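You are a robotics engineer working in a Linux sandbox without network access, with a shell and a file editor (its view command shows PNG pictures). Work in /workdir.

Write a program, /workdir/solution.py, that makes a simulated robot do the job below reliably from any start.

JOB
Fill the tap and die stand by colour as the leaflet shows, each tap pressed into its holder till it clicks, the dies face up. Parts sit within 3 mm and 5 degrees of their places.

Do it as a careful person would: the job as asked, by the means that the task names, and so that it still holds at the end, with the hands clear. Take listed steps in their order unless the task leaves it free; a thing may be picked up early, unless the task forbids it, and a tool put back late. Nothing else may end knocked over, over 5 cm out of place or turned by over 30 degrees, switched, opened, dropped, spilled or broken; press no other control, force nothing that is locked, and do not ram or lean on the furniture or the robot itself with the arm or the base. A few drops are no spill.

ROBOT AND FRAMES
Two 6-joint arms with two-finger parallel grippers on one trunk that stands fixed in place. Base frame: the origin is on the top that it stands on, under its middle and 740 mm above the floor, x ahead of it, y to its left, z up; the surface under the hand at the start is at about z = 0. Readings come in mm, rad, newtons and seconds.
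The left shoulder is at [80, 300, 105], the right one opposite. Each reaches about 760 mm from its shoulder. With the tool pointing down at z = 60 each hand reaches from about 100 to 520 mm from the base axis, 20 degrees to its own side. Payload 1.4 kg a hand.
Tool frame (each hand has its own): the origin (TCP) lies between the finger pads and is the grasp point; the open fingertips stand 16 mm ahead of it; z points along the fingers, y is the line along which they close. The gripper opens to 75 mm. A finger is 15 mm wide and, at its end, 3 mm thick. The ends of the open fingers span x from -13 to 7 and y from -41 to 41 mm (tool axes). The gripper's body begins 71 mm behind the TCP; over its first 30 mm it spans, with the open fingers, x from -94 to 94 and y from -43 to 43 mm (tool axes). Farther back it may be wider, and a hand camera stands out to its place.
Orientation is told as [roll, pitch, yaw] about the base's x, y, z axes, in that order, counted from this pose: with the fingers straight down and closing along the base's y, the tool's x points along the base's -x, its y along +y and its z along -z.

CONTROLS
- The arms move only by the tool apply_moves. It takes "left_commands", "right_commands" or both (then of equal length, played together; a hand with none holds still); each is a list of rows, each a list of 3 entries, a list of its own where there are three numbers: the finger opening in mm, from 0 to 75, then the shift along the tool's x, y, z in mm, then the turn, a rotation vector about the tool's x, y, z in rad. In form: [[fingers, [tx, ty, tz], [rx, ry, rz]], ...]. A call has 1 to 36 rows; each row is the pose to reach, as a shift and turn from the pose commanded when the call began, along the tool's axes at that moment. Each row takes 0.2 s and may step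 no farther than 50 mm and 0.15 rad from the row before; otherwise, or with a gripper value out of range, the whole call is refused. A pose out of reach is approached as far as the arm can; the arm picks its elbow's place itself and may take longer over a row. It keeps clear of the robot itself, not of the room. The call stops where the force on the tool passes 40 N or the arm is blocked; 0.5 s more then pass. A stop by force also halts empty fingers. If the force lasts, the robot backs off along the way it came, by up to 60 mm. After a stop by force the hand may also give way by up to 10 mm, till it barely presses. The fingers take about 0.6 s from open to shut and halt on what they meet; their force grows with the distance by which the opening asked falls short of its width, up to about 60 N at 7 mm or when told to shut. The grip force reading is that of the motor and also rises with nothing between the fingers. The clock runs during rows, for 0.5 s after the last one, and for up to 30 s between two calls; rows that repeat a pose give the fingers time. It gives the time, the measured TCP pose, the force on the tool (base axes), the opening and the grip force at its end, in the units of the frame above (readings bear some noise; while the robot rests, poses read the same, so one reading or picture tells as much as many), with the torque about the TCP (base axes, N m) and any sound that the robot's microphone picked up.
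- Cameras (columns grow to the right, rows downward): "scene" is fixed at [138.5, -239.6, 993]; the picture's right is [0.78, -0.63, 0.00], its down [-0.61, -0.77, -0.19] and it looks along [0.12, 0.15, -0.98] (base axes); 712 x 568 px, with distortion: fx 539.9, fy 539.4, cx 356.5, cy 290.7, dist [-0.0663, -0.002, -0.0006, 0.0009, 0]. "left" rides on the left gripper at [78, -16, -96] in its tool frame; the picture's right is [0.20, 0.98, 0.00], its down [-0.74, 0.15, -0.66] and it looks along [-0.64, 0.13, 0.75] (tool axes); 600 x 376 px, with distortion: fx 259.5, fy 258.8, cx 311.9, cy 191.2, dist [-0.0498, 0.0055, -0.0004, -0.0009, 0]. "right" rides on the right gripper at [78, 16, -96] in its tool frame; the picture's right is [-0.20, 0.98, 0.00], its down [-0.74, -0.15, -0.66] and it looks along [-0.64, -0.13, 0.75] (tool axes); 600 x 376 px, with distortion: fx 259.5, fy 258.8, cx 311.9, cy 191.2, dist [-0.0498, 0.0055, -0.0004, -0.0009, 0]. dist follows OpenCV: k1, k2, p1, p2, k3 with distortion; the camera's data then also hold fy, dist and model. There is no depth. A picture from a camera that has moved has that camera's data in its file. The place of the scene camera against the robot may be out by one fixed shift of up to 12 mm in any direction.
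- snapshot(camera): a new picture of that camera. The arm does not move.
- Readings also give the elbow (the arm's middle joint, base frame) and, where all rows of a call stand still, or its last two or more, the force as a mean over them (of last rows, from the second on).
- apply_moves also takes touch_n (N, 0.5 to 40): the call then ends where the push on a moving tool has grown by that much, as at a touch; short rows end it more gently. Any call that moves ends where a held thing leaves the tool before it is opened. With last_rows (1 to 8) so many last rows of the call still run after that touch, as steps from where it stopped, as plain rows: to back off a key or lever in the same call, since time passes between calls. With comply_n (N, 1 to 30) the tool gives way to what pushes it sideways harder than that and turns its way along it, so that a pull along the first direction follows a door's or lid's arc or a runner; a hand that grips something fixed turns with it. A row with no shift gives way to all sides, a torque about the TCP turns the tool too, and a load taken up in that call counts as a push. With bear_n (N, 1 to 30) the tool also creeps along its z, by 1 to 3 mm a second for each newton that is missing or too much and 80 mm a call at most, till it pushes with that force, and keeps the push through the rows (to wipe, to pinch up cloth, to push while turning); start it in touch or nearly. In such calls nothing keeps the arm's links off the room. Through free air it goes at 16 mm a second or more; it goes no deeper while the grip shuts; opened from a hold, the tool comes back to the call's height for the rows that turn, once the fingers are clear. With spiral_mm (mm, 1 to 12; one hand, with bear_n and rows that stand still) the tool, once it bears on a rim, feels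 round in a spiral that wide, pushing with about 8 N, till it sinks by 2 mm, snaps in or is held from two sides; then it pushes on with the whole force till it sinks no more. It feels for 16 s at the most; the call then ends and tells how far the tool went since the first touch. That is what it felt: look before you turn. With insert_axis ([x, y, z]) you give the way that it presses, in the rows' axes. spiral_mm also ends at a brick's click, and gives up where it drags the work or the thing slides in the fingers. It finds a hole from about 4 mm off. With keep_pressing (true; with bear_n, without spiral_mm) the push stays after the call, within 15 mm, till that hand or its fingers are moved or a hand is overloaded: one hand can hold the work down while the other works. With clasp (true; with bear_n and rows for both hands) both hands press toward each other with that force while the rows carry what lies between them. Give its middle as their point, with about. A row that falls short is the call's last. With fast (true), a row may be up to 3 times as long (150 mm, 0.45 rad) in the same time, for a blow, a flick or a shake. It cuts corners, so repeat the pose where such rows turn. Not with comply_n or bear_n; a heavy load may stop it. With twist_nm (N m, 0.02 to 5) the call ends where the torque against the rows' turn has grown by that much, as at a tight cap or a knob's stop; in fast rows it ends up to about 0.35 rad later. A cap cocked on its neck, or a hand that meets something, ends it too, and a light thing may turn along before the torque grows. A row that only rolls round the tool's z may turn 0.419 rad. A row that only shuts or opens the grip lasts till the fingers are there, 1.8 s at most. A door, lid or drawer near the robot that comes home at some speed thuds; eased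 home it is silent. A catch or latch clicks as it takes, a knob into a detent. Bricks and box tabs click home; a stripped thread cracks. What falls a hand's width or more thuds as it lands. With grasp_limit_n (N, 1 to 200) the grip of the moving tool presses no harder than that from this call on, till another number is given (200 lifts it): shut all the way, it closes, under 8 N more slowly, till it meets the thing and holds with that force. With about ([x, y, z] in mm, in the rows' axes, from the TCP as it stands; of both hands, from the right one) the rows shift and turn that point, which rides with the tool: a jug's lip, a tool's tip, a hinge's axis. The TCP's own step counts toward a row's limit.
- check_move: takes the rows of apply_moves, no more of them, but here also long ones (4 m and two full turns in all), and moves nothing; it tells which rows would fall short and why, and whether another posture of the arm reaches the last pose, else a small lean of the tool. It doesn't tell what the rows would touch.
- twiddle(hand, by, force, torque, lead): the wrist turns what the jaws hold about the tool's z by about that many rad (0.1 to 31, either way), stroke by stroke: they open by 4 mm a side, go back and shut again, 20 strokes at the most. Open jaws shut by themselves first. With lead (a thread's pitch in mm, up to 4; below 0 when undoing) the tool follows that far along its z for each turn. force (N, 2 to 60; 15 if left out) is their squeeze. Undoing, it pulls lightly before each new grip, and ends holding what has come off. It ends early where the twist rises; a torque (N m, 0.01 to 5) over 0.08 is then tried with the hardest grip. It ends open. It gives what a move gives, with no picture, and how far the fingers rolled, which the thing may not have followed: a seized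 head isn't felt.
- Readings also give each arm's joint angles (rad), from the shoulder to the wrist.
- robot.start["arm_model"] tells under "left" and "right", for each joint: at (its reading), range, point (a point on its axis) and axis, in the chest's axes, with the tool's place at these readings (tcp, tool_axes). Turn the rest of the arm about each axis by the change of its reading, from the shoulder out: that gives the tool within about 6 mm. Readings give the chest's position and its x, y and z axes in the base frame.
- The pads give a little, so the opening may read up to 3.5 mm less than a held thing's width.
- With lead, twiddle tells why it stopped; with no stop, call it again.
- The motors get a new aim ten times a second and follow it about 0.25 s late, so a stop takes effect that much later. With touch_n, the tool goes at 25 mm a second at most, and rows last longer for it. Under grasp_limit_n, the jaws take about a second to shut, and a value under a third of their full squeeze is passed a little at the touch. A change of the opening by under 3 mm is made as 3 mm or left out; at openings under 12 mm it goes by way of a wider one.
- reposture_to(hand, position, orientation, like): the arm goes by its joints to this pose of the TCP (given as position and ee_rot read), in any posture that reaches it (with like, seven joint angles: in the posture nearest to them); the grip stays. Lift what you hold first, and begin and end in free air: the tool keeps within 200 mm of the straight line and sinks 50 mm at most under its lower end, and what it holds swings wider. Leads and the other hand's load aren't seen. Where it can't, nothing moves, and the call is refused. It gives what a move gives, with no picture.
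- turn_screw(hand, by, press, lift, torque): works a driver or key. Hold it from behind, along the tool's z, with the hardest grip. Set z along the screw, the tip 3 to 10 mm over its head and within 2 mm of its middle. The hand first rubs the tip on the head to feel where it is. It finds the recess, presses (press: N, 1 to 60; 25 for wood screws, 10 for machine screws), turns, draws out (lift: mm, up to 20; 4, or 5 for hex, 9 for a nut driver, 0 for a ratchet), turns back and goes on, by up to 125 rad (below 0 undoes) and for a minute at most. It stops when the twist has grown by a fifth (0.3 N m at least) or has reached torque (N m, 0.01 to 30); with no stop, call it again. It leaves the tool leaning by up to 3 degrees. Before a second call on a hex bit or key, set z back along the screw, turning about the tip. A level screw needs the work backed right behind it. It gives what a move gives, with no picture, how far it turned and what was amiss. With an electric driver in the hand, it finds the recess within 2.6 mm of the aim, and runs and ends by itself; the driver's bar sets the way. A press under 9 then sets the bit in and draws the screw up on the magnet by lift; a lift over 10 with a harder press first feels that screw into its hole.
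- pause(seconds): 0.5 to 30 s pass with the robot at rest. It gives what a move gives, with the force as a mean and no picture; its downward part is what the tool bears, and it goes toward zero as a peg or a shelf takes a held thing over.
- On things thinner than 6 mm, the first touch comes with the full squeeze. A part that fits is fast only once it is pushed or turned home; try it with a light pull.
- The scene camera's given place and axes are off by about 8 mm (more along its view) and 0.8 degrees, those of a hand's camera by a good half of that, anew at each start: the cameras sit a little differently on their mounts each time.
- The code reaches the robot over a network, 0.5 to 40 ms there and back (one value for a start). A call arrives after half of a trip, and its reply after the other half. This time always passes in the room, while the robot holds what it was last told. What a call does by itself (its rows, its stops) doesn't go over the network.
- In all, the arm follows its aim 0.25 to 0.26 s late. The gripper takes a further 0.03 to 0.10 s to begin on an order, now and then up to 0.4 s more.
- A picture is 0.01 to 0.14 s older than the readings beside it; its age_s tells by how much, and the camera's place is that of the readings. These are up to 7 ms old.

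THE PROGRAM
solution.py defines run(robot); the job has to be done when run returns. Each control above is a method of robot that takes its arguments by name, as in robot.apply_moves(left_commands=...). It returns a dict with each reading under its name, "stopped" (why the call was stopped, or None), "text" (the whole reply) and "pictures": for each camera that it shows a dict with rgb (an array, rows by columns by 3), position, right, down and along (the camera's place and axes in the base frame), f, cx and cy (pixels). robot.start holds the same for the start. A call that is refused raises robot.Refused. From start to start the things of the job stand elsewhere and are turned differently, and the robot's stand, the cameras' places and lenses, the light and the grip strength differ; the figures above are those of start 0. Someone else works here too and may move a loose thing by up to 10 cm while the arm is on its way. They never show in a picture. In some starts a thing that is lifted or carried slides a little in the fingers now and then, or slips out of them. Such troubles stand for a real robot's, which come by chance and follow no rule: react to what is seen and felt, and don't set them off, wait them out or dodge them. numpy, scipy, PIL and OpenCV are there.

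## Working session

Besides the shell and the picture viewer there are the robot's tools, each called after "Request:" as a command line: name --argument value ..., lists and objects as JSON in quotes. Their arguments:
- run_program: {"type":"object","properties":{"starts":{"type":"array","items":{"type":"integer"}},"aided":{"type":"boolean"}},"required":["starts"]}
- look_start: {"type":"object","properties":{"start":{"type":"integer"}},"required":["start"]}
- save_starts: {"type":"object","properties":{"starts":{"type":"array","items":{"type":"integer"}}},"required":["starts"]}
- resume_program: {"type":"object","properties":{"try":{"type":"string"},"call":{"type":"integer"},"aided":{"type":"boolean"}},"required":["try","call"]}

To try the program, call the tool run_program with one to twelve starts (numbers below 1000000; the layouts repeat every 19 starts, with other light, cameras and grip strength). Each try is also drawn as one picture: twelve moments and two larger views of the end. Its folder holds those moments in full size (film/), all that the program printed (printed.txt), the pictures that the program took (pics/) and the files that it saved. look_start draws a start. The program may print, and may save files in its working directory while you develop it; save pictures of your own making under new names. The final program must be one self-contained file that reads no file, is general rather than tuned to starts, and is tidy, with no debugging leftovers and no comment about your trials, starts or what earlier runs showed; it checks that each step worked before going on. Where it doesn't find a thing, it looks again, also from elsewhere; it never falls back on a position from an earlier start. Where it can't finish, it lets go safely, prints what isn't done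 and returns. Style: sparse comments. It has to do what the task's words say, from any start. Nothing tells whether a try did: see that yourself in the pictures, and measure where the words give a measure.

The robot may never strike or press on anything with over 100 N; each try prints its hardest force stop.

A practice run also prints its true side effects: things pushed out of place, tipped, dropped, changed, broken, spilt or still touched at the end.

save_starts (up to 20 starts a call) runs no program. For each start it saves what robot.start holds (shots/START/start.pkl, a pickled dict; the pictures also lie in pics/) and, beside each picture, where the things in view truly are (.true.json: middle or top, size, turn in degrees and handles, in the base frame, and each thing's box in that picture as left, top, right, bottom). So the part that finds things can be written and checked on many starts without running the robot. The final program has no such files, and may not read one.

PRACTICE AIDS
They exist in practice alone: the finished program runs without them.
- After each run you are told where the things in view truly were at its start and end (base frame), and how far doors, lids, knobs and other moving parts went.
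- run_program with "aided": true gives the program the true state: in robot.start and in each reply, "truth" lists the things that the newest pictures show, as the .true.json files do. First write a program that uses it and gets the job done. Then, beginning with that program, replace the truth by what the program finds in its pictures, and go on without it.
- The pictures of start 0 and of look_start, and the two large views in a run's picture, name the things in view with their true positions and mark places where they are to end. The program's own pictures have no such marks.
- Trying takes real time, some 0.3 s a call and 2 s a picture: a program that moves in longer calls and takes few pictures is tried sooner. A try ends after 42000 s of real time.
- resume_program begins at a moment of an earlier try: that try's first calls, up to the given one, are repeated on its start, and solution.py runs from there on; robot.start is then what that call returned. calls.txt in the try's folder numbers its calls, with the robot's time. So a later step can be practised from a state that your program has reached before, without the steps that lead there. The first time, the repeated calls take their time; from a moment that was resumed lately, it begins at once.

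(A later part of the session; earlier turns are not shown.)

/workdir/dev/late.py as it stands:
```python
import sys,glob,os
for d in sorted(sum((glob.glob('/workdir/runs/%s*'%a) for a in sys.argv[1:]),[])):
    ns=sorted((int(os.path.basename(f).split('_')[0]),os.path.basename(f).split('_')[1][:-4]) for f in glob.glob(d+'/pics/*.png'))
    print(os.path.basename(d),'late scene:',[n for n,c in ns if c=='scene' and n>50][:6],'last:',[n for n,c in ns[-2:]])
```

Request:
run_program --starts '[495,496,497,498,499,709,710,711,712,713,714,715]'

```text
start 495: the program ran to its end; ended at 724 s after 723 calls; force stops 0; side effects: none; picture: runs/061_start495/film.png
truly, at the start (base frame, mm): yellow tap holder middle [257.0, -346.0, 23.0], turned -69.0 degrees; yellow banded die middle [472.0, 208.0, 6.0], turned 40.0 degrees; red tap holder middle [416.0, -304.0, 23.0], turned 95.0 degrees; red banded die middle [298.0, 153.0, 7.0], turned -95.0 degrees; green tap holder middle [148.0, -312.0, 23.0], turned 107.0 degrees; green banded die middle [403.0, 138.0, 9.0], turned -86.0 degrees; blue tap holder middle [331.0, -356.0, 23.0], turned 104.0 degrees; blue banded die middle [31.0, 103.0, 11.0], turned 172.0 degrees; yellow ringed tap middle [310.0, 60.0, 49.0], turned -94.0 degrees; red ringed tap middle [180.0, 69.0, 54.0], turned -94.0 degrees; green ringed tap middle [374.0, 56.0, 61.0], turned -94.0 degrees; blue ringed tap middle [245.0, 64.0, 64.0], turned -94.0 degrees; knurled nut middle [307.0, 388.0, 86.0], turned -90.0 degrees; scrap tray middle [307.0, 261.0, 15.0], turned -90.0 degrees; chaser middle [331.0, 409.0, 45.0], turned -45.0 degrees; pipe guide middle [307.0, 433.0, 77.0], turned -90.0 degrees
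truly, at the end (base frame, mm): yellow tap holder middle [357.0, -50.0, 29.0], turned -53.0 degrees; yellow banded die middle [298.0, -50.0, 27.0], turned 68.0 degrees; red tap holder middle [357.0, -115.0, 29.0], turned 64.0 degrees; red banded die middle [297.0, -115.0, 29.0], turned -161.0 degrees; green tap holder middle [357.0, -182.0, 29.0], turned 107.0 degrees; green banded die middle [297.0, -182.0, 31.0], turned 165.0 degrees; blue tap holder middle [357.0, -254.0, 29.0], turned 88.0 degrees; blue banded die middle [297.0, -254.0, 33.0], turned 171.0 degrees; yellow ringed tap middle [357.0, -50.0, 72.0], turned -135.0 degrees; red ringed tap middle [357.0, -115.0, 77.0], turned -146.0 degrees; green ringed tap middle [357.0, -182.0, 84.0], turned -121.0 degrees; blue ringed tap middle [357.0, -254.0, 87.0], turned -147.0 degrees; knurled nut middle [307.0, 388.0, 86.0], turned -90.0 degrees; pipe guide middle [307.0, 433.0, 77.0], turned -90.0 degrees; die head cover middle [307.0, 433.0, 71.0], turned -90.0 degrees; chaser middle [331.0, 409.0, 45.0], turned -45.0 degrees
All dies, holders and taps are in place.

start 496: the program ran to its end; ended at 658 s after 605 calls; force stops 0; side effects: none; picture: runs/061_start496/film.png
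truly, at the start (base frame, mm): yellow tap holder middle [243.0, -413.0, 23.0], turned 104.0 degrees; yellow banded die middle [461.0, 80.0, 6.0], turned -82.0 degrees; red tap holder middle [478.0, -398.0, 23.0], turned -26.0 degrees; red banded die middle [246.0, 52.0, 7.0], turned 148.0 degrees; green tap holder middle [236.0, -310.0, 23.0], turned 146.0 degrees; green banded die middle [372.0, 80.0, 9.0], turned -99.0 degrees; blue tap holder middle [364.0, -434.0, 23.0], turned -112.0 degrees; blue banded die middle [99.0, 34.0, 11.0], turned -168.0 degrees; yellow ringed tap middle [453.0, -3.0, 49.0], turned -96.0 degrees; red ringed tap middle [324.0, 10.0, 54.0], turned -96.0 degrees; green ringed tap middle [518.0, -9.0, 61.0], turned -96.0 degrees; blue ringed tap middle [389.0, 4.0, 64.0], turned -96.0 degrees; knurled nut middle [357.0, 338.0, 86.0], turned -90.0 degrees; pipe guide middle [357.0, 383.0, 77.0], turned -90.0 degrees; die head cover middle [357.0, 383.0, 71.0], turned -90.0 degrees; chaser middle [381.0, 407.0, 45.0], turned 45.0 degrees
truly, at the end (base frame, mm): yellow tap holder middle [407.0, -100.0, 29.0], turned 151.0 degrees; yellow banded die middle [347.0, -100.0, 27.0], turned -116.0 degrees; red tap holder middle [407.0, -165.0, 29.0], turned 44.0 degrees; red banded die middle [347.0, -165.0, 29.0], turned 100.0 degrees; green tap holder middle [407.0, -232.0, 29.0], turned 124.0 degrees; green banded die middle [347.0, -232.0, 31.0], turned -131.0 degrees; blue tap holder middle [407.0, -304.0, 29.0], turned -141.0 degrees; blue banded die middle [347.0, -304.0, 33.0], turned 170.0 degrees; yellow ringed tap middle [407.0, -100.0, 72.0], turned -90.0 degrees; red ringed tap middle [407.0, -165.0, 77.0], turned -150.0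 degrees; green ringed tap middle [407.0, -232.0, 84.0], turned -115.0 degrees; blue ringed tap middle [407.0, -304.0, 87.0], turned -142.0 degrees; scrap tray middle [357.0, 211.0, 15.0], turned -90.0 degrees; draining block middle [421.0, 1.0, 14.0], turned -95.0 degrees; die head leaflet middle [666.0, 328.0, 133.0], turned -90.0 degrees; tap set leaflet middle [666.0, -193.0, 133.0], turned -90.0 degrees
All dies, holders and taps are in place.

start 497: the program ran to its end; ended at 688 s after 636 calls; force stops 0; side effects: none; picture: runs/061_start497/film.png
truly, at the start (base frame, mm): yellow tap holder middle [211.0, -413.0, 23.0], turned -51.0 degrees; yellow banded die middle [512.0, 96.0, 6.0], turned -19.0 degrees; red tap holder middle [483.0, -348.0, 23.0], turned 45.0 degrees; red banded die middle [242.0, 71.0, 7.0], turned 180.0 degrees; green tap holder middle [202.0, -289.0, 23.0], turned 158.0 degrees; green banded die middle [366.0, 77.0, 9.0], turned 39.0 degrees; blue tap holder middle [349.0, -415.0, 23.0], turned -140.0 degrees; blue banded die middle [212.0, 182.0, 11.0], turned -172.0 degrees; yellow ringed tap middle [402.0, 6.0, 49.0], turned -90.0 degrees; red ringed tap middle [272.0, 6.0, 54.0], turned -90.0 degrees; green ringed tap middle [467.0, 6.0, 61.0], turned -90.0 degrees; blue ringed tap middle [337.0, 6.0, 64.0], turned -90.0 degrees; knurled nut middle [357.0, 338.0, 86.0], turned -90.0 degrees; chaser middle [381.0, 359.0, 45.0], turned -45.0 degrees; pipe guide middle [357.0, 383.0, 77.0], turned -90.0 degrees; die head cover middle [357.0, 383.0, 71.0], turned -90.0 degrees
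truly, at the end (base frame, mm): yellow tap holder middle [407.0, -100.0, 29.0], turned -124.0 degrees; yellow banded die middle [347.0, -100.0, 27.0], turned -26.0 degrees; red tap holder middle [407.0, -165.0, 29.0], turned -4.0 degrees; red banded die middle [347.0, -165.0, 29.0], turned 129.0 degrees; green tap holder middle [407.0, -232.0, 29.0], turned 165.0 degrees; green banded die middle [347.0, -232.0, 31.0], turned -18.0 degrees; blue tap holder middle [407.0, -304.0, 29.0], turned -167.0 degrees; blue banded die middle [347.0, -304.0, 33.0], turned 73.0 degrees; yellow ringed tap middle [407.0, -100.0, 72.0], turned -90.0 degrees; red ringed tap middle [407.0, -165.0, 77.0], turned -152.0 degrees; green ringed tap middle [407.0, -232.0, 84.0], turned -115.0 degrees; blue ringed tap middle [407.0, -304.0, 87.0], turned -140.0 degrees; pipe guide middle [357.0, 383.0, 77.0], turned -90.0 degrees; die head cover middle [357.0, 383.0, 71.0], turned -90.0 degrees; knurled nut middle [357.0, 428.0, 86.0], turned -90.0 degrees; chaser middle [381.0, 407.0, 45.0], turned 45.0 degrees
All dies, holders and taps are in place.

start 498: the program ran to its end; ended at 696 s after 638 calls; force stops 0; side effects: none; picture: runs/061_start498/film.png
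truly, at the start (base frame, mm): yellow tap holder middle [348.0, -346.0, 23.0], turned 85.0 degrees; yellow banded die middle [475.0, 206.0, 6.0], turned -50.0 degrees; red tap holder middle [584.0, -370.0, 23.0], turned 114.0 degrees; red banded die middle [252.0, 82.0, 7.0], turned -82.0 degrees; green tap holder middle [192.0, -276.0, 23.0], turned -133.0 degrees; green banded die middle [419.0, 140.0, 9.0], turned -90.0 degrees; blue tap holder middle [275.0, -386.0, 23.0], turned -150.0 degrees; blue banded die middle [175.0, -10.0, 11.0], turned -58.0 degrees; yellow ringed tap middle [448.0, 65.0, 49.0], turned -94.0 degrees; red ringed tap middle [318.0, 74.0, 54.0], turned -94.0 degrees; green ringed tap middle [513.0, 61.0, 61.0], turned -94.0 degrees; blue ringed tap middle [383.0, 70.0, 64.0], turned -94.0 degrees; knurled nut middle [357.0, 388.0, 86.0], turned -90.0 degrees; scrap tray middle [357.0, 261.0, 15.0], turned -90.0 degrees; chaser middle [333.0, 409.0, 45.0], turned -135.0 degrees; pipe guide middle [357.0, 433.0, 77.0], turned -90.0 degrees
truly, at the end (base frame, mm): yellow tap holder middle [407.0, -50.0, 29.0], turned 91.0 degrees; yellow banded die middle [347.0, -50.0, 27.0], turned -100.0 degrees; red tap holder middle [407.0, -116.0, 29.0], turned 157.0 degrees; red banded die middle [347.0, -115.0, 29.0], turned 176.0 degrees; green tap holder middle [407.0, -183.0, 29.0], turned -136.0 degrees; green banded die middle [347.0, -182.0, 31.0], turned -57.0 degrees; blue tap holder middle [407.0, -254.0, 29.0], turned -70.0 degrees; blue banded die middle [347.0, -254.0, 33.0], turned -119.0 degrees; yellow ringed tap middle [407.0, -50.0, 72.0], turned -106.0 degrees; red ringed tap middle [407.0, -116.0, 77.0], turned -133.0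 degrees; green ringed tap middle [407.0, -183.0, 84.0], turned -103.0 degrees; blue ringed tap middle [352.0, 37.0, 10.0], turned 83.0 degrees; scrap tray middle [357.0, 261.0, 15.0], turned -90.0 degrees; draining block middle [415.0, 70.0, 14.0], turned -96.0 degrees; die head leaflet middle [666.0, 378.0, 133.0], turned -90.0 degrees
Not done: blue tap (no safe way to take it)

start 499: the program ran to its end; ended at 684 s after 672 calls; force stops 0; side effects: none; picture: runs/061_start499/film.png
truly, at the start (base frame, mm): yellow tap holder middle [261.0, -342.0, 23.0], turned -32.0 degrees; yellow banded die middle [344.0, 129.0, 6.0], turned 179.0 degrees; red tap holder middle [534.0, -350.0, 23.0], turned -96.0 degrees; red banded die middle [242.0, 164.0, 7.0], turned -47.0 degrees; green tap holder middle [204.0, -206.0, 23.0], turned -134.0 degrees; green banded die middle [443.0, 147.0, 9.0], turned -93.0 degrees; blue tap holder middle [449.0, -358.0, 23.0], turned 75.0 degrees; blue banded die middle [126.0, 177.0, 11.0], turned -51.0 degrees; yellow ringed tap middle [400.0, 66.0, 49.0], turned -91.0 degrees; red ringed tap middle [270.0, 68.0, 54.0], turned -91.0 degrees; green ringed tap middle [465.0, 65.0, 61.0], turned -91.0 degrees; blue ringed tap middle [335.0, 67.0, 64.0], turned -91.0 degrees; knurled nut middle [357.0, 388.0, 86.0], turned -90.0 degrees; scrap tray middle [357.0, 261.0, 15.0], turned -90.0 degrees; chaser middle [333.0, 409.0, 45.0], turned -135.0 degrees; pipe guide middle [357.0, 433.0, 77.0], turned -90.0 degrees
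truly, at the end (base frame, mm): yellow tap holder middle [406.0, -50.0, 29.0], turned -19.0 degrees; yellow banded die middle [347.0, -50.0, 27.0], turned -4.0 degrees; red tap holder middle [407.0, -115.0, 29.0], turned -48.0 degrees; red banded die middle [347.0, -115.0, 29.0], turned -41.0 degrees; green tap holder middle [407.0, -182.0, 29.0], turned -174.0 degrees; green banded die middle [347.0, -182.0, 31.0], turned 180.0 degrees; blue tap holder middle [407.0, -254.0, 29.0], turned 80.0 degrees; blue banded die middle [347.0, -254.0, 33.0], turned 144.0 degrees; yellow ringed tap middle [406.0, -50.0, 72.0], turned -80.0 degrees; red ringed tap middle [407.0, -115.0, 77.0], turned -135.0 degrees; green ringed tap middle [407.0, -182.0, 84.0], turned -115.0 degrees; blue ringed tap middle [407.0, -254.0, 87.0], turned -140.0 degrees; die head cover middle [357.0, 433.0, 71.0], turned -90.0 degrees; knurled nut middle [357.0, 478.0, 86.0], turned -90.0 degrees; scrap tray middle [357.0, 261.0, 15.0], turned -90.0 degrees; draining block middle [368.0, 67.0, 14.0], turned -91.0 degrees
All dies, holders and taps are in place.

start 709: the program ran to its end; ended at 648 s after 618 calls; force stops 0; side effects: none; picture: runs/061_start709/film.png
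truly, at the start (base frame, mm): yellow tap holder middle [270.0, -623.0, 23.0], turned -120.0 degrees; yellow banded die middle [563.0, -126.0, 6.0], turned 24.0 degrees; red tap holder middle [454.0, -359.0, 23.0], turned 103.0 degrees; red banded die middle [320.0, -103.0, 7.0], turned -70.0 degrees; green tap holder middle [135.0, -540.0, 23.0], turned 107.0 degrees; green banded die middle [430.0, -126.0, 9.0], turned -165.0 degrees; blue tap holder middle [453.0, -603.0, 23.0], turned 71.0 degrees; blue banded die middle [173.0, -167.0, 11.0], turned 148.0 degrees; yellow ringed tap middle [402.0, -194.0, 49.0], turned -90.0 degrees; red ringed tap middle [272.0, -194.0, 54.0], turned -90.0 degrees; green ringed tap middle [467.0, -194.0, 61.0], turned -90.0 degrees; blue ringed tap middle [337.0, -194.0, 64.0], turned -90.0 degrees; knurled nut middle [357.0, 228.0, 86.0], turned -90.0 degrees; pipe guide middle [357.0, 183.0, 77.0], turned -90.0 degrees; die head cover middle [357.0, 183.0, 71.0], turned -90.0 degrees; draining block middle [370.0, -194.0, 14.0], turned -90.0 degrees
truly, at the end (base frame, mm): yellow tap holder middle [407.0, -300.0, 29.0], turned -50.0 degrees; yellow banded die middle [347.0, -300.0, 27.0], turned 29.0 degrees; red tap holder middle [407.0, -365.0, 29.0], turned 55.0 degrees; red banded die middle [347.0, -365.0, 29.0], turned -60.0 degrees; green tap holder middle [407.0, -431.0, 29.0], turned 158.0 degrees; green banded die middle [347.0, -432.0, 31.0], turned 62.0 degrees; blue tap holder middle [407.0, -505.0, 29.0], turned 66.0 degrees; blue banded die middle [347.0, -504.0, 33.0], turned 15.0 degrees; yellow ringed tap middle [407.0, -300.0, 72.0], turned -153.0 degrees; red ringed tap middle [407.0, -365.0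, 77.0], turned -103.0 degrees; green ringed tap middle [407.0, -431.0, 84.0], turned -125.0 degrees; blue ringed tap middle [407.0, -505.0, 87.0], turned -141.0 degrees; planet pin middle [250.0, 385.0, 36.0], turned -90.0 degrees; planet pin middle [250.0, 432.0, 36.0], turned -90.0 degrees; planet pin middle [250.0, 479.0, 36.0], turned -90.0 degrees; knurled nut middle [357.0, 138.0, 86.0], turned -90.0 degrees
All dies, holders and taps are in place.

start 710: the program ran to its end; ended at 687 s after 637 calls; force stops 0; side effects: none; picture: runs/061_start710/film.png
truly, at the start (base frame, mm): yellow tap holder middle [323.0, -386.0, 23.0], turned -74.0 degrees; yellow banded die middle [341.0, 188.0, 6.0], turned -76.0 degrees; red tap holder middle [399.0, -154.0, 23.0], turned 154.0 degrees; red banded die middle [267.0, 127.0, 7.0], turned 98.0 degrees; green tap holder middle [183.0, -362.0, 23.0], turned 143.0 degrees; green banded die middle [447.0, 117.0, 9.0], turned -125.0 degrees; blue tap holder middle [372.0, -238.0, 23.0], turned -161.0 degrees; blue banded die middle [8.0, 100.0, 11.0], turned 53.0 degrees; yellow ringed tap middle [302.0, 56.0, 49.0], turned -90.0 degrees; red ringed tap middle [172.0, 56.0, 54.0], turned -90.0 degrees; green ringed tap middle [367.0, 56.0, 61.0], turned -90.0 degrees; blue ringed tap middle [237.0, 56.0, 64.0], turned -90.0 degrees; knurled nut middle [257.0, 388.0, 86.0], turned -90.0 degrees; chaser middle [281.0, 409.0, 45.0], turned -45.0 degrees; scrap tray middle [257.0, 261.0, 15.0], turned -90.0 degrees; die head leaflet middle [566.0, 378.0, 133.0], turned -90.0 degrees
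truly, at the end (base frame, mm): yellow tap holder middle [307.0, -50.0, 29.0], turned -129.0 degrees; yellow banded die middle [247.0, -50.0, 27.0], turned -128.0 degrees; red tap holder middle [306.0, -115.0, 29.0], turned -158.0 degrees; red banded die middle [247.0, -115.0, 29.0], turned -99.0 degrees; green tap holder middle [307.0, -182.0, 29.0], turned 78.0 degrees; green banded die middle [247.0, -182.0, 31.0], turned -56.0 degrees; blue tap holder middle [307.0, -254.0, 29.0], turned -150.0 degrees; blue banded die middle [247.0, -254.0, 33.0], turned 16.0 degrees; yellow ringed tap middle [307.0, -50.0, 72.0], turned -108.0 degrees; red ringed tap middle [306.0, -115.0, 77.0], turned -138.0 degrees; green ringed tap middle [307.0, -182.0, 84.0], turned -114.0 degrees; blue ringed tap middle [307.0, -254.0, 87.0], turned -142.0 degrees; knurled nut middle [257.0, 388.0, 86.0], turned -90.0 degrees; pipe guide middle [257.0, 433.0, 77.0], turned -90.0 degrees; die head cover middle [257.0, 433.0, 71.0], turned -90.0 degrees; chaser middle [281.0, 409.0, 45.0], turned -45.0 degrees
All dies, holders and taps are in place.

start 711: the program ran to its end; ended at 622 s after 573 calls; force stops 0; side effects: none; picture: runs/061_start711/film.png
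truly, at the start (base frame, mm): yellow tap holder middle [227.0, -341.0, 23.0], turned -78.0 degrees; yellow banded die middle [409.0, 270.0, 6.0], turned 149.0 degrees; red tap holder middle [427.0, -324.0, 23.0], turned 177.0 degrees; red banded die middle [244.0, 126.0, 7.0], turned -97.0 degrees; green tap holder middle [212.0, -118.0, 23.0], turned -126.0 degrees; green banded die middle [462.0, 146.0, 9.0], turned -98.0 degrees; blue tap holder middle [346.0, -385.0, 23.0], turned -79.0 degrees; blue banded die middle [112.0, 103.0, 11.0], turned 137.0 degrees; yellow ringed tap middle [340.0, 54.0, 49.0], turned -89.0 degrees; red ringed tap middle [210.0, 52.0, 54.0], turned -89.0 degrees; green ringed tap middle [405.0, 55.0, 61.0], turned -89.0 degrees; blue ringed tap middle [275.0, 53.0, 64.0], turned -89.0 degrees; knurled nut middle [307.0, 388.0, 86.0], turned -90.0 degrees; scrap tray middle [307.0, 261.0, 15.0], turned -90.0 degrees; chaser middle [331.0, 409.0, 45.0], turned -45.0 degrees; pipe guide middle [307.0, 433.0, 77.0], turned -90.0 degrees
truly, at the end (base frame, mm): yellow tap holder middle [357.0, -50.0, 29.0], turned -61.0 degrees; yellow banded die middle [297.0, -50.0, 27.0], turned 61.0 degrees; red tap holder middle [357.0, -115.0, 29.0], turned 141.0 degrees; red banded die middle [297.0, -115.0, 29.0], turned 171.0 degrees; green tap holder middle [357.0, -182.0, 29.0], turned -167.0 degrees; green banded die middle [297.0, -182.0, 31.0], turned 143.0 degrees; blue tap holder middle [357.0, -254.0, 29.0], turned -138.0 degrees; blue banded die middle [297.0, -254.0, 33.0], turned 174.0 degrees; yellow ringed tap middle [357.0, -50.0, 72.0], turned -77.0 degrees; red ringed tap middle [357.0, -115.0, 77.0], turned -137.0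 degrees; green ringed tap middle [357.0, -182.0, 84.0], turned -113.0 degrees; blue ringed tap middle [357.0, -254.0, 87.0], turned -138.0 degrees; knurled nut middle [307.0, 388.0, 86.0], turned -90.0 degrees; scrap tray middle [307.0, 261.0, 15.0], turned -90.0 degrees; draining block middle [308.0, 54.0, 14.0], turned -89.0 degrees; die head leaflet middle [616.0, 378.0, 133.0], turned -90.0 degrees
All dies, holders and taps are in place.

start 712: the program ran to its end; ended at 735 s after 667 calls; force stops 0; side effects: none; picture: runs/061_start712/film.png
truly, at the start (base frame, mm): yellow tap holder middle [331.0, -399.0, 23.0], turned 94.0 degrees; yellow banded die middle [495.0, 239.0, 6.0], turned -157.0 degrees; red tap holder middle [484.0, -196.0, 23.0], turned -39.0 degrees; red banded die middle [388.0, 130.0, 7.0], turned 88.0 degrees; green tap holder middle [226.0, -376.0, 23.0], turned 49.0 degrees; green banded die middle [457.0, 151.0, 9.0], turned -87.0 degrees; blue tap holder middle [493.0, -388.0, 23.0], turned -32.0 degrees; red ringed tap middle [240.0, 55.0, 54.0], turned -87.0 degrees; green ringed tap middle [435.0, 66.0, 61.0], turned -87.0 degrees; blue ringed tap middle [305.0, 58.0, 64.0], turned -87.0 degrees; knurled nut middle [357.0, 388.0, 86.0], turned -90.0 degrees; scrap tray middle [357.0, 261.0, 15.0], turned -90.0 degrees; chaser middle [333.0, 409.0, 45.0], turned -135.0 degrees; pipe guide middle [357.0, 433.0, 77.0], turned -90.0 degrees; die head cover middle [357.0, 433.0, 71.0], turned -90.0 degrees; knurled nut middle [357.0, 478.0, 86.0], turned -90.0 degrees
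truly, at the end (base frame, mm): yellow tap holder middle [407.0, -50.0, 29.0], turned 146.0 degrees; yellow banded die middle [347.0, -50.0, 27.0], turned 150.0 degrees; red tap holder middle [407.0, -115.0, 29.0], turned -12.0 degrees; red banded die middle [347.0, -115.0, 29.0], turned 24.0 degrees; green tap holder middle [407.0, -182.0, 29.0], turned -10.0 degrees; green banded die middle [347.0, -182.0, 31.0], turned -168.0 degrees; blue tap holder middle [407.0, -254.0, 29.0], turned 70.0 degrees; blue banded die middle [347.0, -254.0, 33.0], turned 115.0 degrees; yellow ringed tap middle [407.0, -50.0, 72.0], turned -88.0 degrees; red ringed tap middle [407.0, -115.0, 77.0], turned -133.0 degrees; green ringed tap middle [407.0, -182.0, 84.0], turned -112.0 degrees; blue ringed tap middle [407.0, -254.0, 87.0], turned -137.0 degrees; knurled nut middle [357.0, 388.0, 86.0], turned -90.0 degrees; pipe guide middle [357.0, 433.0, 77.0], turned -90.0 degrees; die head cover middle [357.0, 433.0, 71.0], turned -90.0 degrees; knurled nut middle [357.0, 478.0, 86.0], turned -90.0 degrees
All dies, holders and taps are in place.

start 713: the program ran to its end; ended at 765 s after 661 calls; force stops 0; side effects: none; picture: runs/061_start713/film.png
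truly, at the start (base frame, mm): yellow tap holder middle [328.0, -430.0, 23.0], turned -158.0 degrees; yellow banded die middle [526.0, -21.0, 6.0], turned 164.0 degrees; red tap holder middle [585.0, -405.0, 23.0], turned -6.0 degrees; red banded die middle [299.0, 68.0, 7.0], turned -9.0 degrees; green tap holder middle [154.0, -330.0, 23.0], turned 20.0 degrees; green banded die middle [412.0, 89.0, 9.0], turned -102.0 degrees; blue tap holder middle [446.0, -428.0, 23.0], turned -121.0 degrees; blue banded die middle [211.0, 96.0, 11.0], turned 150.0 degrees; yellow ringed tap middle [402.0, 6.0, 49.0], turned -90.0 degrees; red ringed tap middle [272.0, 6.0, 54.0], turned -90.0 degrees; green ringed tap middle [467.0, 6.0, 61.0], turned -90.0 degrees; blue ringed tap middle [337.0, 6.0, 64.0], turned -90.0 degrees; knurled nut middle [357.0, 338.0, 86.0], turned -90.0 degrees; chaser middle [381.0, 359.0, 45.0], turned -45.0 degrees; pipe guide middle [357.0, 383.0, 77.0], turned -90.0 degrees; die head cover middle [357.0, 383.0, 71.0], turned -90.0 degrees
truly, at the end (base frame, mm): yellow tap holder middle [407.0, -100.0, 29.0], turned -75.0 degrees; yellow banded die middle [347.0, -100.0, 27.0], turned 114.0 degrees; red tap holder middle [407.0, -165.0, 29.0], turned 29.0 degrees; red banded die middle [347.0, -165.0, 29.0], turned -77.0 degrees; green tap holder middle [407.0, -232.0, 29.0], turned 32.0 degrees; green banded die middle [347.0, -232.0, 31.0], turned -76.0 degrees; blue tap holder middle [407.0, -304.0, 29.0], turned -55.0 degrees; blue banded die middle [347.0, -304.0, 33.0], turned 31.0 degrees; yellow ringed tap middle [407.0, -100.0, 72.0], turned -90.0 degrees; red ringed tap middle [407.0, -165.0, 77.0], turned -150.0 degrees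; green ringed tap middle [407.0, -232.0, 84.0], turned -116.0 degrees; blue ringed tap middle [407.0, -304.0, 87.0], turned -140.0 degrees; pipe guide middle [357.0, 383.0, 77.0], turned -90.0 degrees; die head cover middle [357.0, 383.0, 71.0], turned -90.0 degrees; chaser middle [381.0, 359.0, 45.0], turned -45.0 degrees; scrap tray middle [357.0, 211.0, 15.0], turned -90.0 degrees
All dies, holders and taps are in place.

start 714: the program ran to its end; ended at 780 s after 741 calls; force stops 0; side effects: none; picture: runs/061_start714/film.png
truly, at the start (base frame, mm): yellow tap holder middle [254.0, -361.0, 23.0], turned -48.0 degrees; yellow banded die middle [582.0, 79.0, 6.0], turned -24.0 degrees; red tap holder middle [480.0, -307.0, 23.0], turned -113.0 degrees; red banded die middle [302.0, 73.0, 7.0], turned -90.0 degrees; green tap holder middle [343.0, -440.0, 23.0], turned -101.0 degrees; green banded die middle [491.0, 96.0, 9.0], turned -64.0 degrees; blue tap holder middle [488.0, -433.0, 23.0], turned 98.0 degrees; blue banded die middle [155.0, 47.0, 11.0], turned 101.0 degrees; yellow ringed tap middle [402.0, 6.0, 49.0], turned -90.0 degrees; red ringed tap middle [272.0, 6.0, 54.0], turned -90.0 degrees; green ringed tap middle [467.0, 6.0, 61.0], turned -90.0 degrees; blue ringed tap middle [337.0, 6.0, 64.0], turned -90.0 degrees; knurled nut middle [357.0, 338.0, 86.0], turned -90.0 degrees; pipe guide middle [357.0, 383.0, 77.0], turned -90.0 degrees; die head cover middle [357.0, 383.0, 71.0], turned -90.0 degrees; chaser middle [333.0, 359.0, 45.0], turned -135.0 degrees
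truly, at the end (base frame, mm): yellow tap holder middle [407.0, -100.0, 29.0], turned -37.0 degrees; yellow banded die middle [347.0, -100.0, 27.0], turned -2.0 degrees; red tap holder middle [407.0, -165.0, 29.0], turned -139.0 degrees; red banded die middle [347.0, -165.0, 29.0], turned -157.0 degrees; green tap holder middle [407.0, -232.0, 29.0], turned 89.0 degrees; green banded die middle [347.0, -232.0, 31.0], turned 116.0 degrees; blue tap holder middle [407.0, -304.0, 29.0], turned 176.0 degrees; blue banded die middle [347.0, -304.0, 33.0], turned -22.0 degrees; yellow ringed tap middle [407.0, -100.0, 72.0], turned -90.0 degrees; red ringed tap middle [407.0, -165.0, 77.0], turned -148.0 degrees; green ringed tap middle [407.0, -232.0, 84.0], turned -115.0 degrees; blue ringed tap middle [407.0, -304.0, 87.0], turned -139.0 degrees; knurled nut middle [357.0, 338.0, 86.0], turned -90.0 degrees; pipe guide middle [357.0, 383.0, 77.0], turned -90.0 degrees; chaser middle [333.0, 359.0, 45.0], turned -135.0 degrees; die head cover middle [357.0, 383.0, 71.0], turned -90.0 degrees
All dies, holders and taps are in place.

start 715: the program ran to its end; ended at 855 s after 859 calls; force stops 1, the hardest at 40 N; side effects: none; picture: runs/061_start715/film.png
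truly, at the start (base frame, mm): yellow tap holder middle [221.0, -611.0, 23.0], turned 133.0 degrees; yellow banded die middle [528.0, -105.0, 6.0], turned -128.0 degrees; red tap holder middle [484.0, -591.0, 23.0], turned 113.0 degrees; red banded die middle [286.0, -110.0, 7.0], turned 42.0 degrees; green tap holder middle [125.0, -453.0, 23.0], turned -135.0 degrees; green banded die middle [404.0, -111.0, 9.0], turned -94.0 degrees; blue banded die middle [149.0, -135.0, 11.0], turned -131.0 degrees; yellow ringed tap middle [400.0, -197.0, 49.0], turned -92.0 degrees; red ringed tap middle [270.0, -192.0, 54.0], turned -92.0 degrees; green ringed tap middle [465.0, -199.0, 61.0], turned -92.0 degrees; blue ringed tap middle [335.0, -194.0, 64.0], turned -92.0 degrees; knurled nut middle [357.0, 228.0, 86.0], turned -90.0 degrees; pipe guide middle [357.0, 183.0, 77.0], turned -90.0 degrees; die head cover middle [357.0, 183.0, 71.0], turned -90.0 degrees; draining block middle [368.0, -196.0, 14.0], turned -92.0 degrees; chaser middle [381.0, 159.0, 45.0], turned -45.0 degrees
truly, at the end (base frame, mm): yellow tap holder middle [407.0, -300.0, 29.0], turned 93.0 degrees; yellow banded die middle [347.0, -300.0, 27.0], turned -151.0 degrees; red tap holder middle [407.0, -365.0, 29.0], turned 91.0 degrees; red banded die middle [347.0, -365.0, 29.0], turned -24.0 degrees; green tap holder middle [407.0, -432.0, 29.0], turned -73.0 degrees; green banded die middle [347.0, -432.0, 31.0], turned -149.0 degrees; blue tap holder middle [407.0, -504.0, 29.0], turned 55.0 degrees; blue banded die middle [347.0, -504.0, 33.0], turned 128.0 degrees; yellow ringed tap middle [407.0, -300.0, 72.0], turned -146.0 degrees; red ringed tap middle [407.0, -365.0, 77.0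], turned -104.0 degrees; green ringed tap middle [407.0, -432.0, 84.0], turned -128.0 degrees; blue ringed tap middle [407.0, -504.0, 87.0], turned -147.0 degrees; die head cover middle [357.0, 183.0, 71.0], turned -90.0 degrees; draining block middle [368.0, -195.0, 14.0], turned -92.0 degrees; gear kit board middle [362.0, 618.0, 14.0], turned -90.0 degrees; scrap tray middle [357.0, 11.0, 15.0], turned -90.0 degrees
All dies, holders and taps are in place.
```

View /workdir/runs/061_start498/film.png

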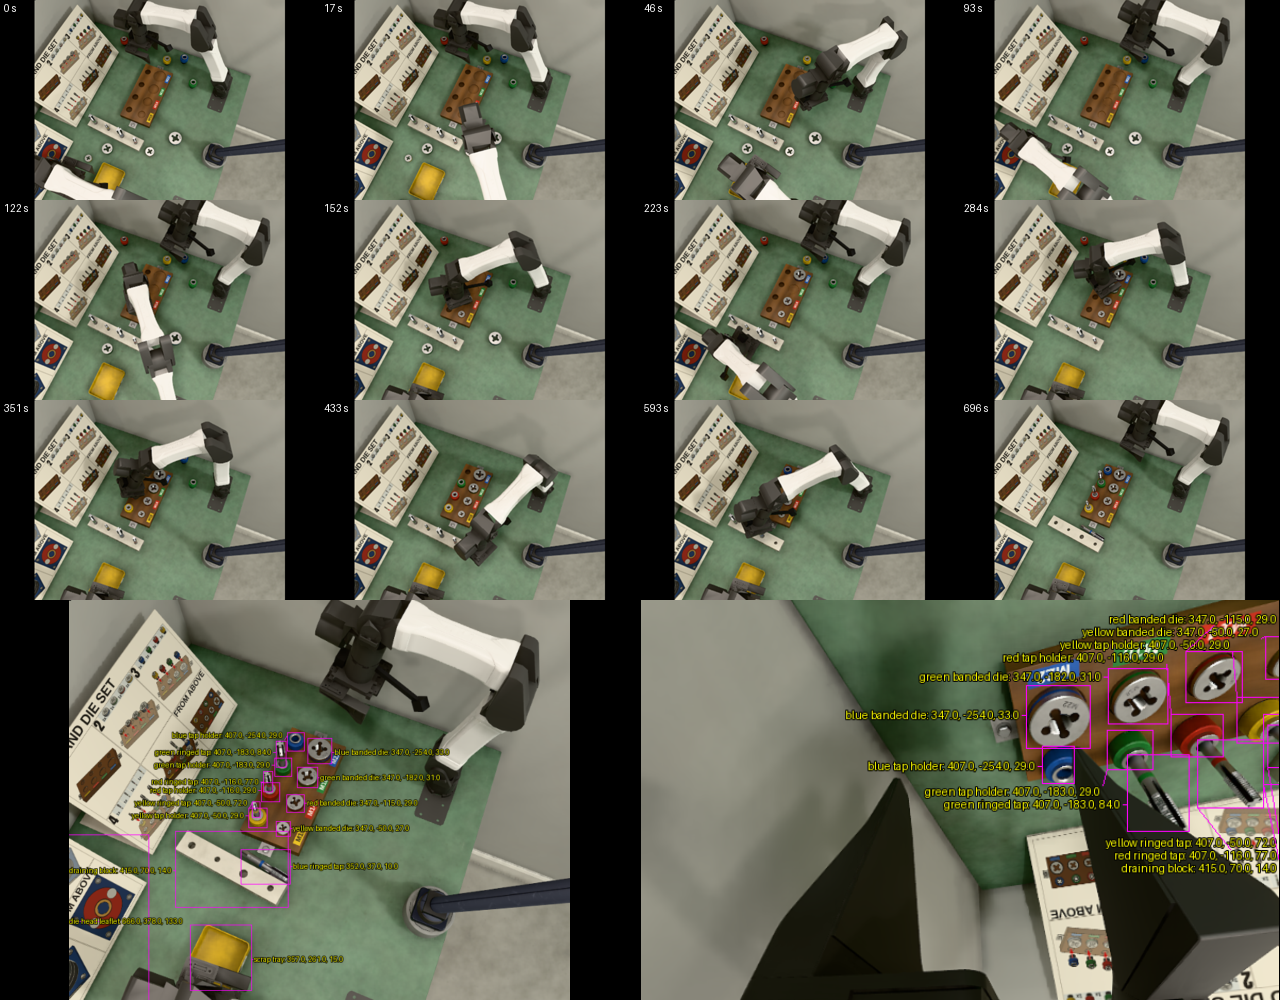

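```bash
cd /workdir; python3 dev/late.py 061 2>&1 | cut -c1-200 | head -30; cat dev/pp.py; ls runs/061_start498/pics | tail -42 | grep png | tr '\n' ' '; tail -5 runs/061_start498/calls.txt; grep -v "apply_moves$\|snapshot$\|check_move$" runs/061_start715/calls.txt | head
```

```text
061_start495 late scene: [] last: [761, 763]
061_start496 late scene: [] last: [640, 642]
061_start497 late scene: [] last: [674, 676]
061_start498 late scene: [] last: [677, 679]
061_start499 late scene: [] last: [708, 710]
061_start709 late scene: [] last: [654, 656]
061_start710 late scene: [] last: [672, 674]
061_start711 late scene: [] last: [607, 609]
061_start712 late scene: [] last: [706, 708]
061_start713 late scene: [] last: [698, 700]
061_start714 late scene: [] last: [778, 780]
061_start715 late scene: [] last: [901, 903]
import sys,cv2,glob,numpy as np
# scale cols run n n n ...
sc,cols,run=float(sys.argv[1]),int(sys.argv[2]),sys.argv[3]
ims=[]
for n in sys.argv[4:]:
    f=glob.glob('/workdir/runs/%s/pics/%03d_*.png'%(run,int(n)))[0]
    im=cv2.imread(f)
    if 'scene' in f: im=cv2.resize(im,(471,376)); im=np.pad(im,((0,0),(0,129),(0,0)))
    else: im=np.ascontiguousarray(im[::-1,::-1])
    cv2.putText(im,f.split('/')[-1][:-4],(5,20),0,0.7,(0,255,255),2); ims.append(cv2.resize(im,None,fx=sc,fy=sc,interpolation=cv2.INTER_AREA))
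while len(ims)%cols: ims.append(ims[0]*0)
cv2.imwrite('/workdir/tmp/a.png',np.vstack([np.hstack(ims[i:i+cols]) for i in range(0,len(ims),cols)]))
618_right.png 620_right.png 622_right.png 624_right.png 627_left.png 629_left.png 631_left.png 633_left.png 637_right.png 639_right.png 641_right.png 643_right.png 647_right.png 648_left.png 655_right.png 656_left.png 671_right.png 673_right.png 675_right.png 677_right.png 679_right.png 634 690.6 s apply_moves
635 690.6 s snapshot
636 693.4 s apply_moves
637 693.4 s snapshot
638 696.1 s apply_moves
```

```bash
cd /workdir; ls runs/061_start498/pics | grep png | tail -45 | head -26 | tr '\n' ' '; sed -n 560,600p runs/061_start498/calls.txt | tr '\n' ';'
```

```text
517_right.png 524_left.png 525_right.png 531_left.png 532_right.png 538_left.png 539_right.png 541_left.png 542_right.png 554_left.png 565_right.png 567_right.png 572_right.png 574_right.png 578_right.png 579_left.png 583_right.png 584_left.png 592_right.png 593_left.png 595_right.png 596_left.png 611_right.png 615_right.png 618_right.png 620_right.png 560 571.3 s apply_moves;561 572.4 s apply_moves;562 573.5 s apply_moves;563 574.7 s apply_moves;564 576.0 s apply_moves;565 577.1 s apply_moves;566 578.2 s apply_moves;567 579.4 s apply_moves;568 581.5 s apply_moves;569 582.4 s apply_moves;570 583.5 s apply_moves;571 585.0 s apply_moves;572 585.1 s snapshot;573 586.7 s check_move;574 586.7 s check_move;575 591.3 s apply_moves;576 591.3 s snapshot;577 593.1 s apply_moves;578 593.1 s snapshot;579 594.6 s apply_moves;580 594.6 s snapshot;581 596.1 s apply_moves;582 596.1 s snapshot;583 599.0 s apply_moves;584 599.0 s snapshot;585 603.9 s apply_moves;586 606.8 s apply_moves;587 606.9 s snapshot;588 612.1 s apply_moves;589 612.1 s snapshot;590 616.1 s apply_moves;591 616.2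 s snapshot;592 618.6 s apply_moves;593 618.6 s snapshot;594 628.8 s apply_moves;595 633.1 s apply_moves;596 633.1 s snapshot;597 634.9 s apply_moves;598 634.9 s snapshot;599 636.4 s apply_moves;600 636.4 s snapshot;
```

```bash
cd /workdir; python3 dev/pp.py 0.66 3 061_start498 611 615 618 620 622 624 627 629 631; ls runs/061_start498/pics | grep png | tr '\n' ' ' | sed 's/\.png//g; s/_right/r/g; s/_left/l/g' | cut -c1-1500
```

```text
000l 000r 000_scene 002l 005l 007l 008_scene 010l 013l 015l 016_scene 018l 021l 023l 024_scene 026r 029r 031r 032_scene 034r 037r 039r 040_scene 042r 045r 047r 048_scene 057l 059l 062l 065l 069l 073l 078l 084l 111r 113r 116r 118r 122r 130r 132r 139r 175r 177r 179r 181r 185r 190r 192r 198r 210l 212l 217l 219l 224l 258r 260r 262r 264r 268r 274r 278r 284r 300r 302r 304r 306r 310r 315r 320r 330r 332r 334r 340r 342r 345r 348r 350r 360r 378r 380r 382r 384r 388r 395r 397r 407r 424r 426r 429r 432r 435r 471r 473r 475r 477r 480r 486r 490r 492r 501r 504l 506l 510l 512l 516l 517r 524l 525r 531l 532r 538l 539r 541l 542r 554l 565r 567r 572r 574r 578r 579l 583r 584l 592r 593l 595r 596l 611r 615r 618r 620r 622r 624r 627l 629l 631l 633l 637r 639r 641r 643r 647r 648l 655r 656l 671r 673r 675r 677r 679r 
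```

View /workdir/tmp/a.png

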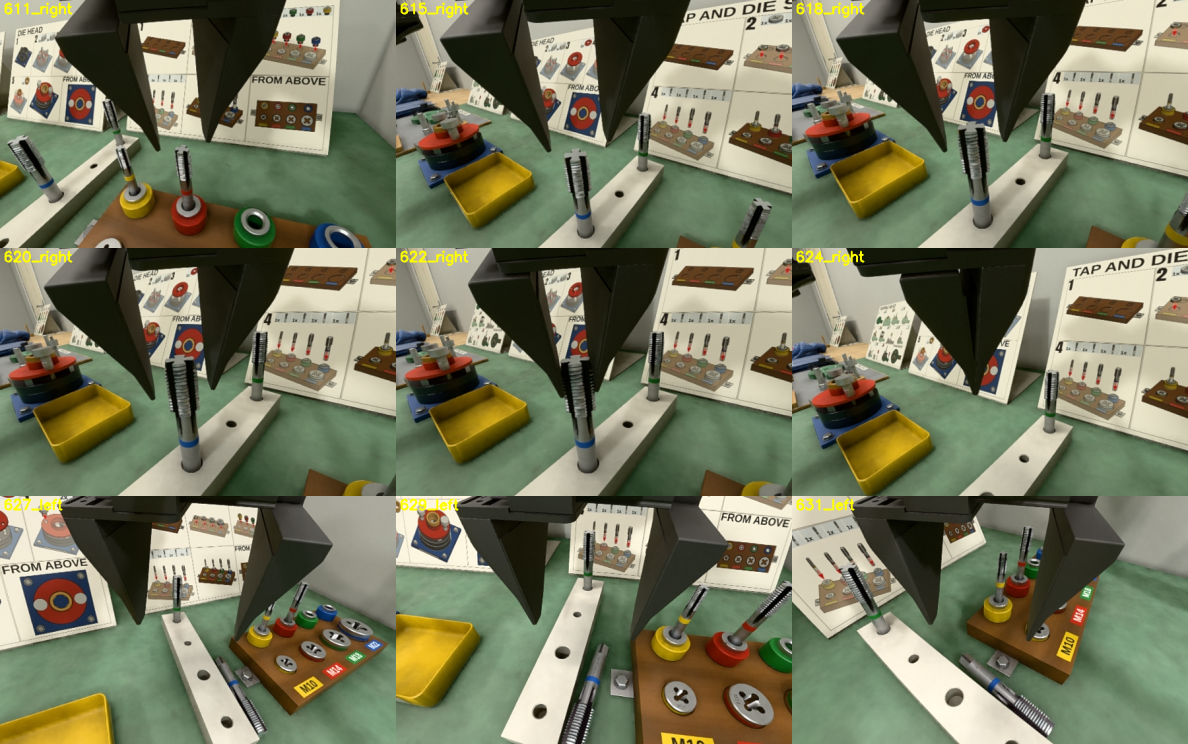

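```bash
cd /workdir; ls runs/061_start715; ls runs/061_start715/pics | grep png | tr '\n' ' ' | sed 's/\.png//g; s/_right/r/g; s/_left/l/g' | cut -c150-1500; head -c 600 runs/061_start715/pics/057_*.json
```

```text
calls.txt
film
film.png
pics
printed.txt
solution.py
 045r 047r 048_scene 053r 055r 058r 061r 065r 071r 074r 080r 100r 102r 104r 106r 110r 117r 119r 126r 135r 137r 139r 141r 145r 149r 152r 159r 185r 187r 189r 191r 196r 201r 203r 210r 220r 222r 225r 227r 230r 238r 240r 250r 252r 254r 258r 260r 264r 268r 275r 282r 289r 297r 302r 306r 313r 316r 319r 326r 331r 338r 342r 346r 348r 353r 355r 365r 369r 373r 380r 387r 394r 400r 403r 411r 414r 421r 427r 434r 437r 444r 450r 459r 464r 467r 476r 481r 488r 492r 499r 503r 510r 517r 524r 531r 535r 542r 544r 548r 551r 559r 562r 571r 603r 605r 607r 609r 613r 621r 623r 632r 660r 662r 668r 670r 674r 681r 683r 692r 698r 700r 702r 704r 708r 715r 717r 726r 728r 730r 733r 735r 740r 741l 743r 744l 757r 779r 781r 783r 785r 789r 794r 796r 810r 812r 814r 817r 819r 822r 825r 830r 836r 839r 852r 865r 867r 869r 871r 875r 882r 885r 899r 901r 903r head: cannot open 'runs/061_start715/pics/057_*.json' for reading: No such file or directory
```

View /workdir/runs/061_start715/film.png

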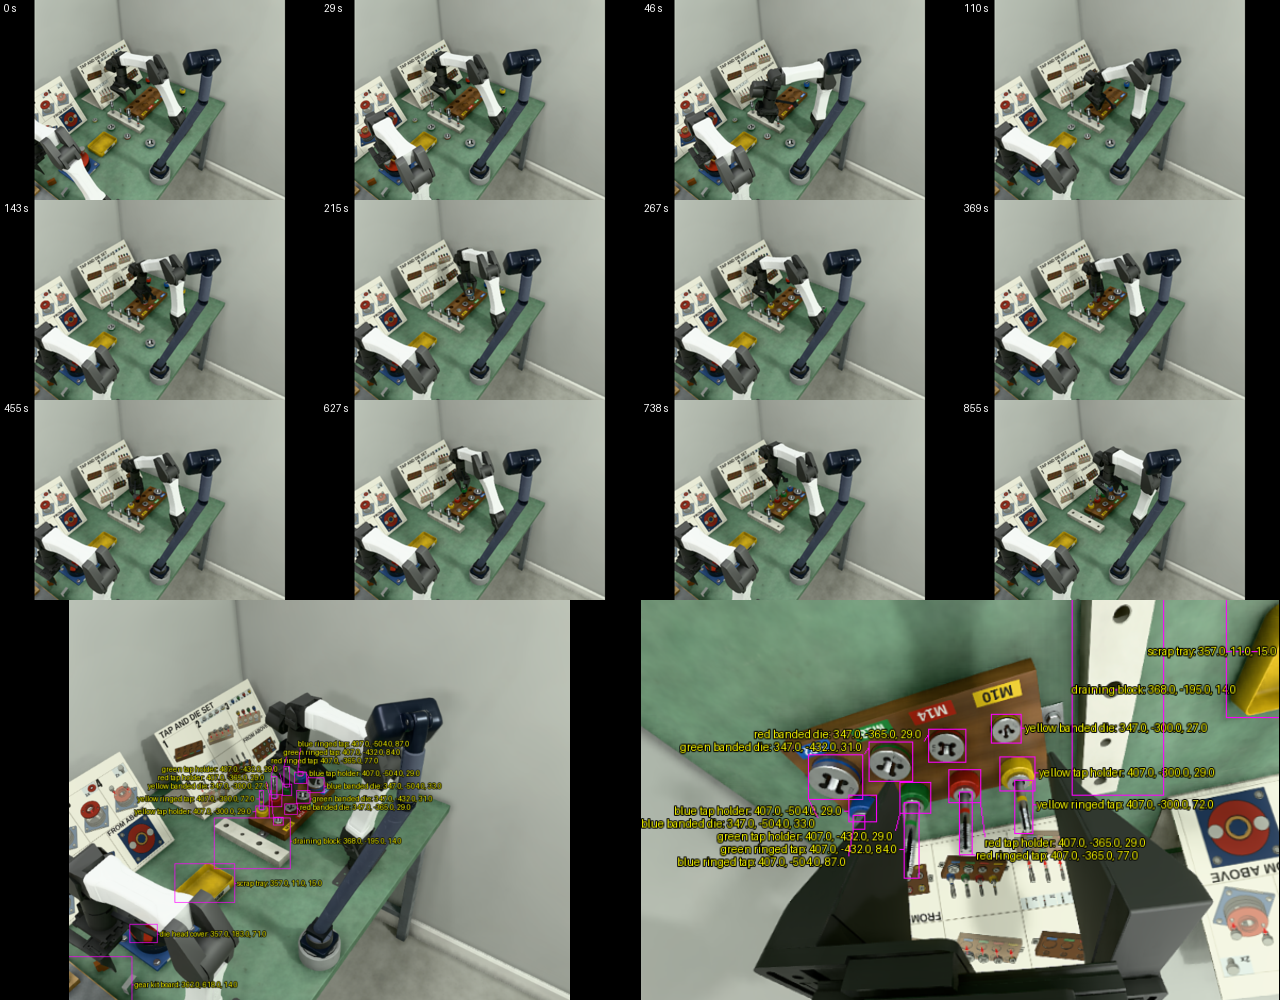

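```bash
cd /workdir; python3 dev/pp.py 0.66 3 061_start715 254 260 264 297 319 346 353 365 403 467 544 551
```

```text
(no output)
```

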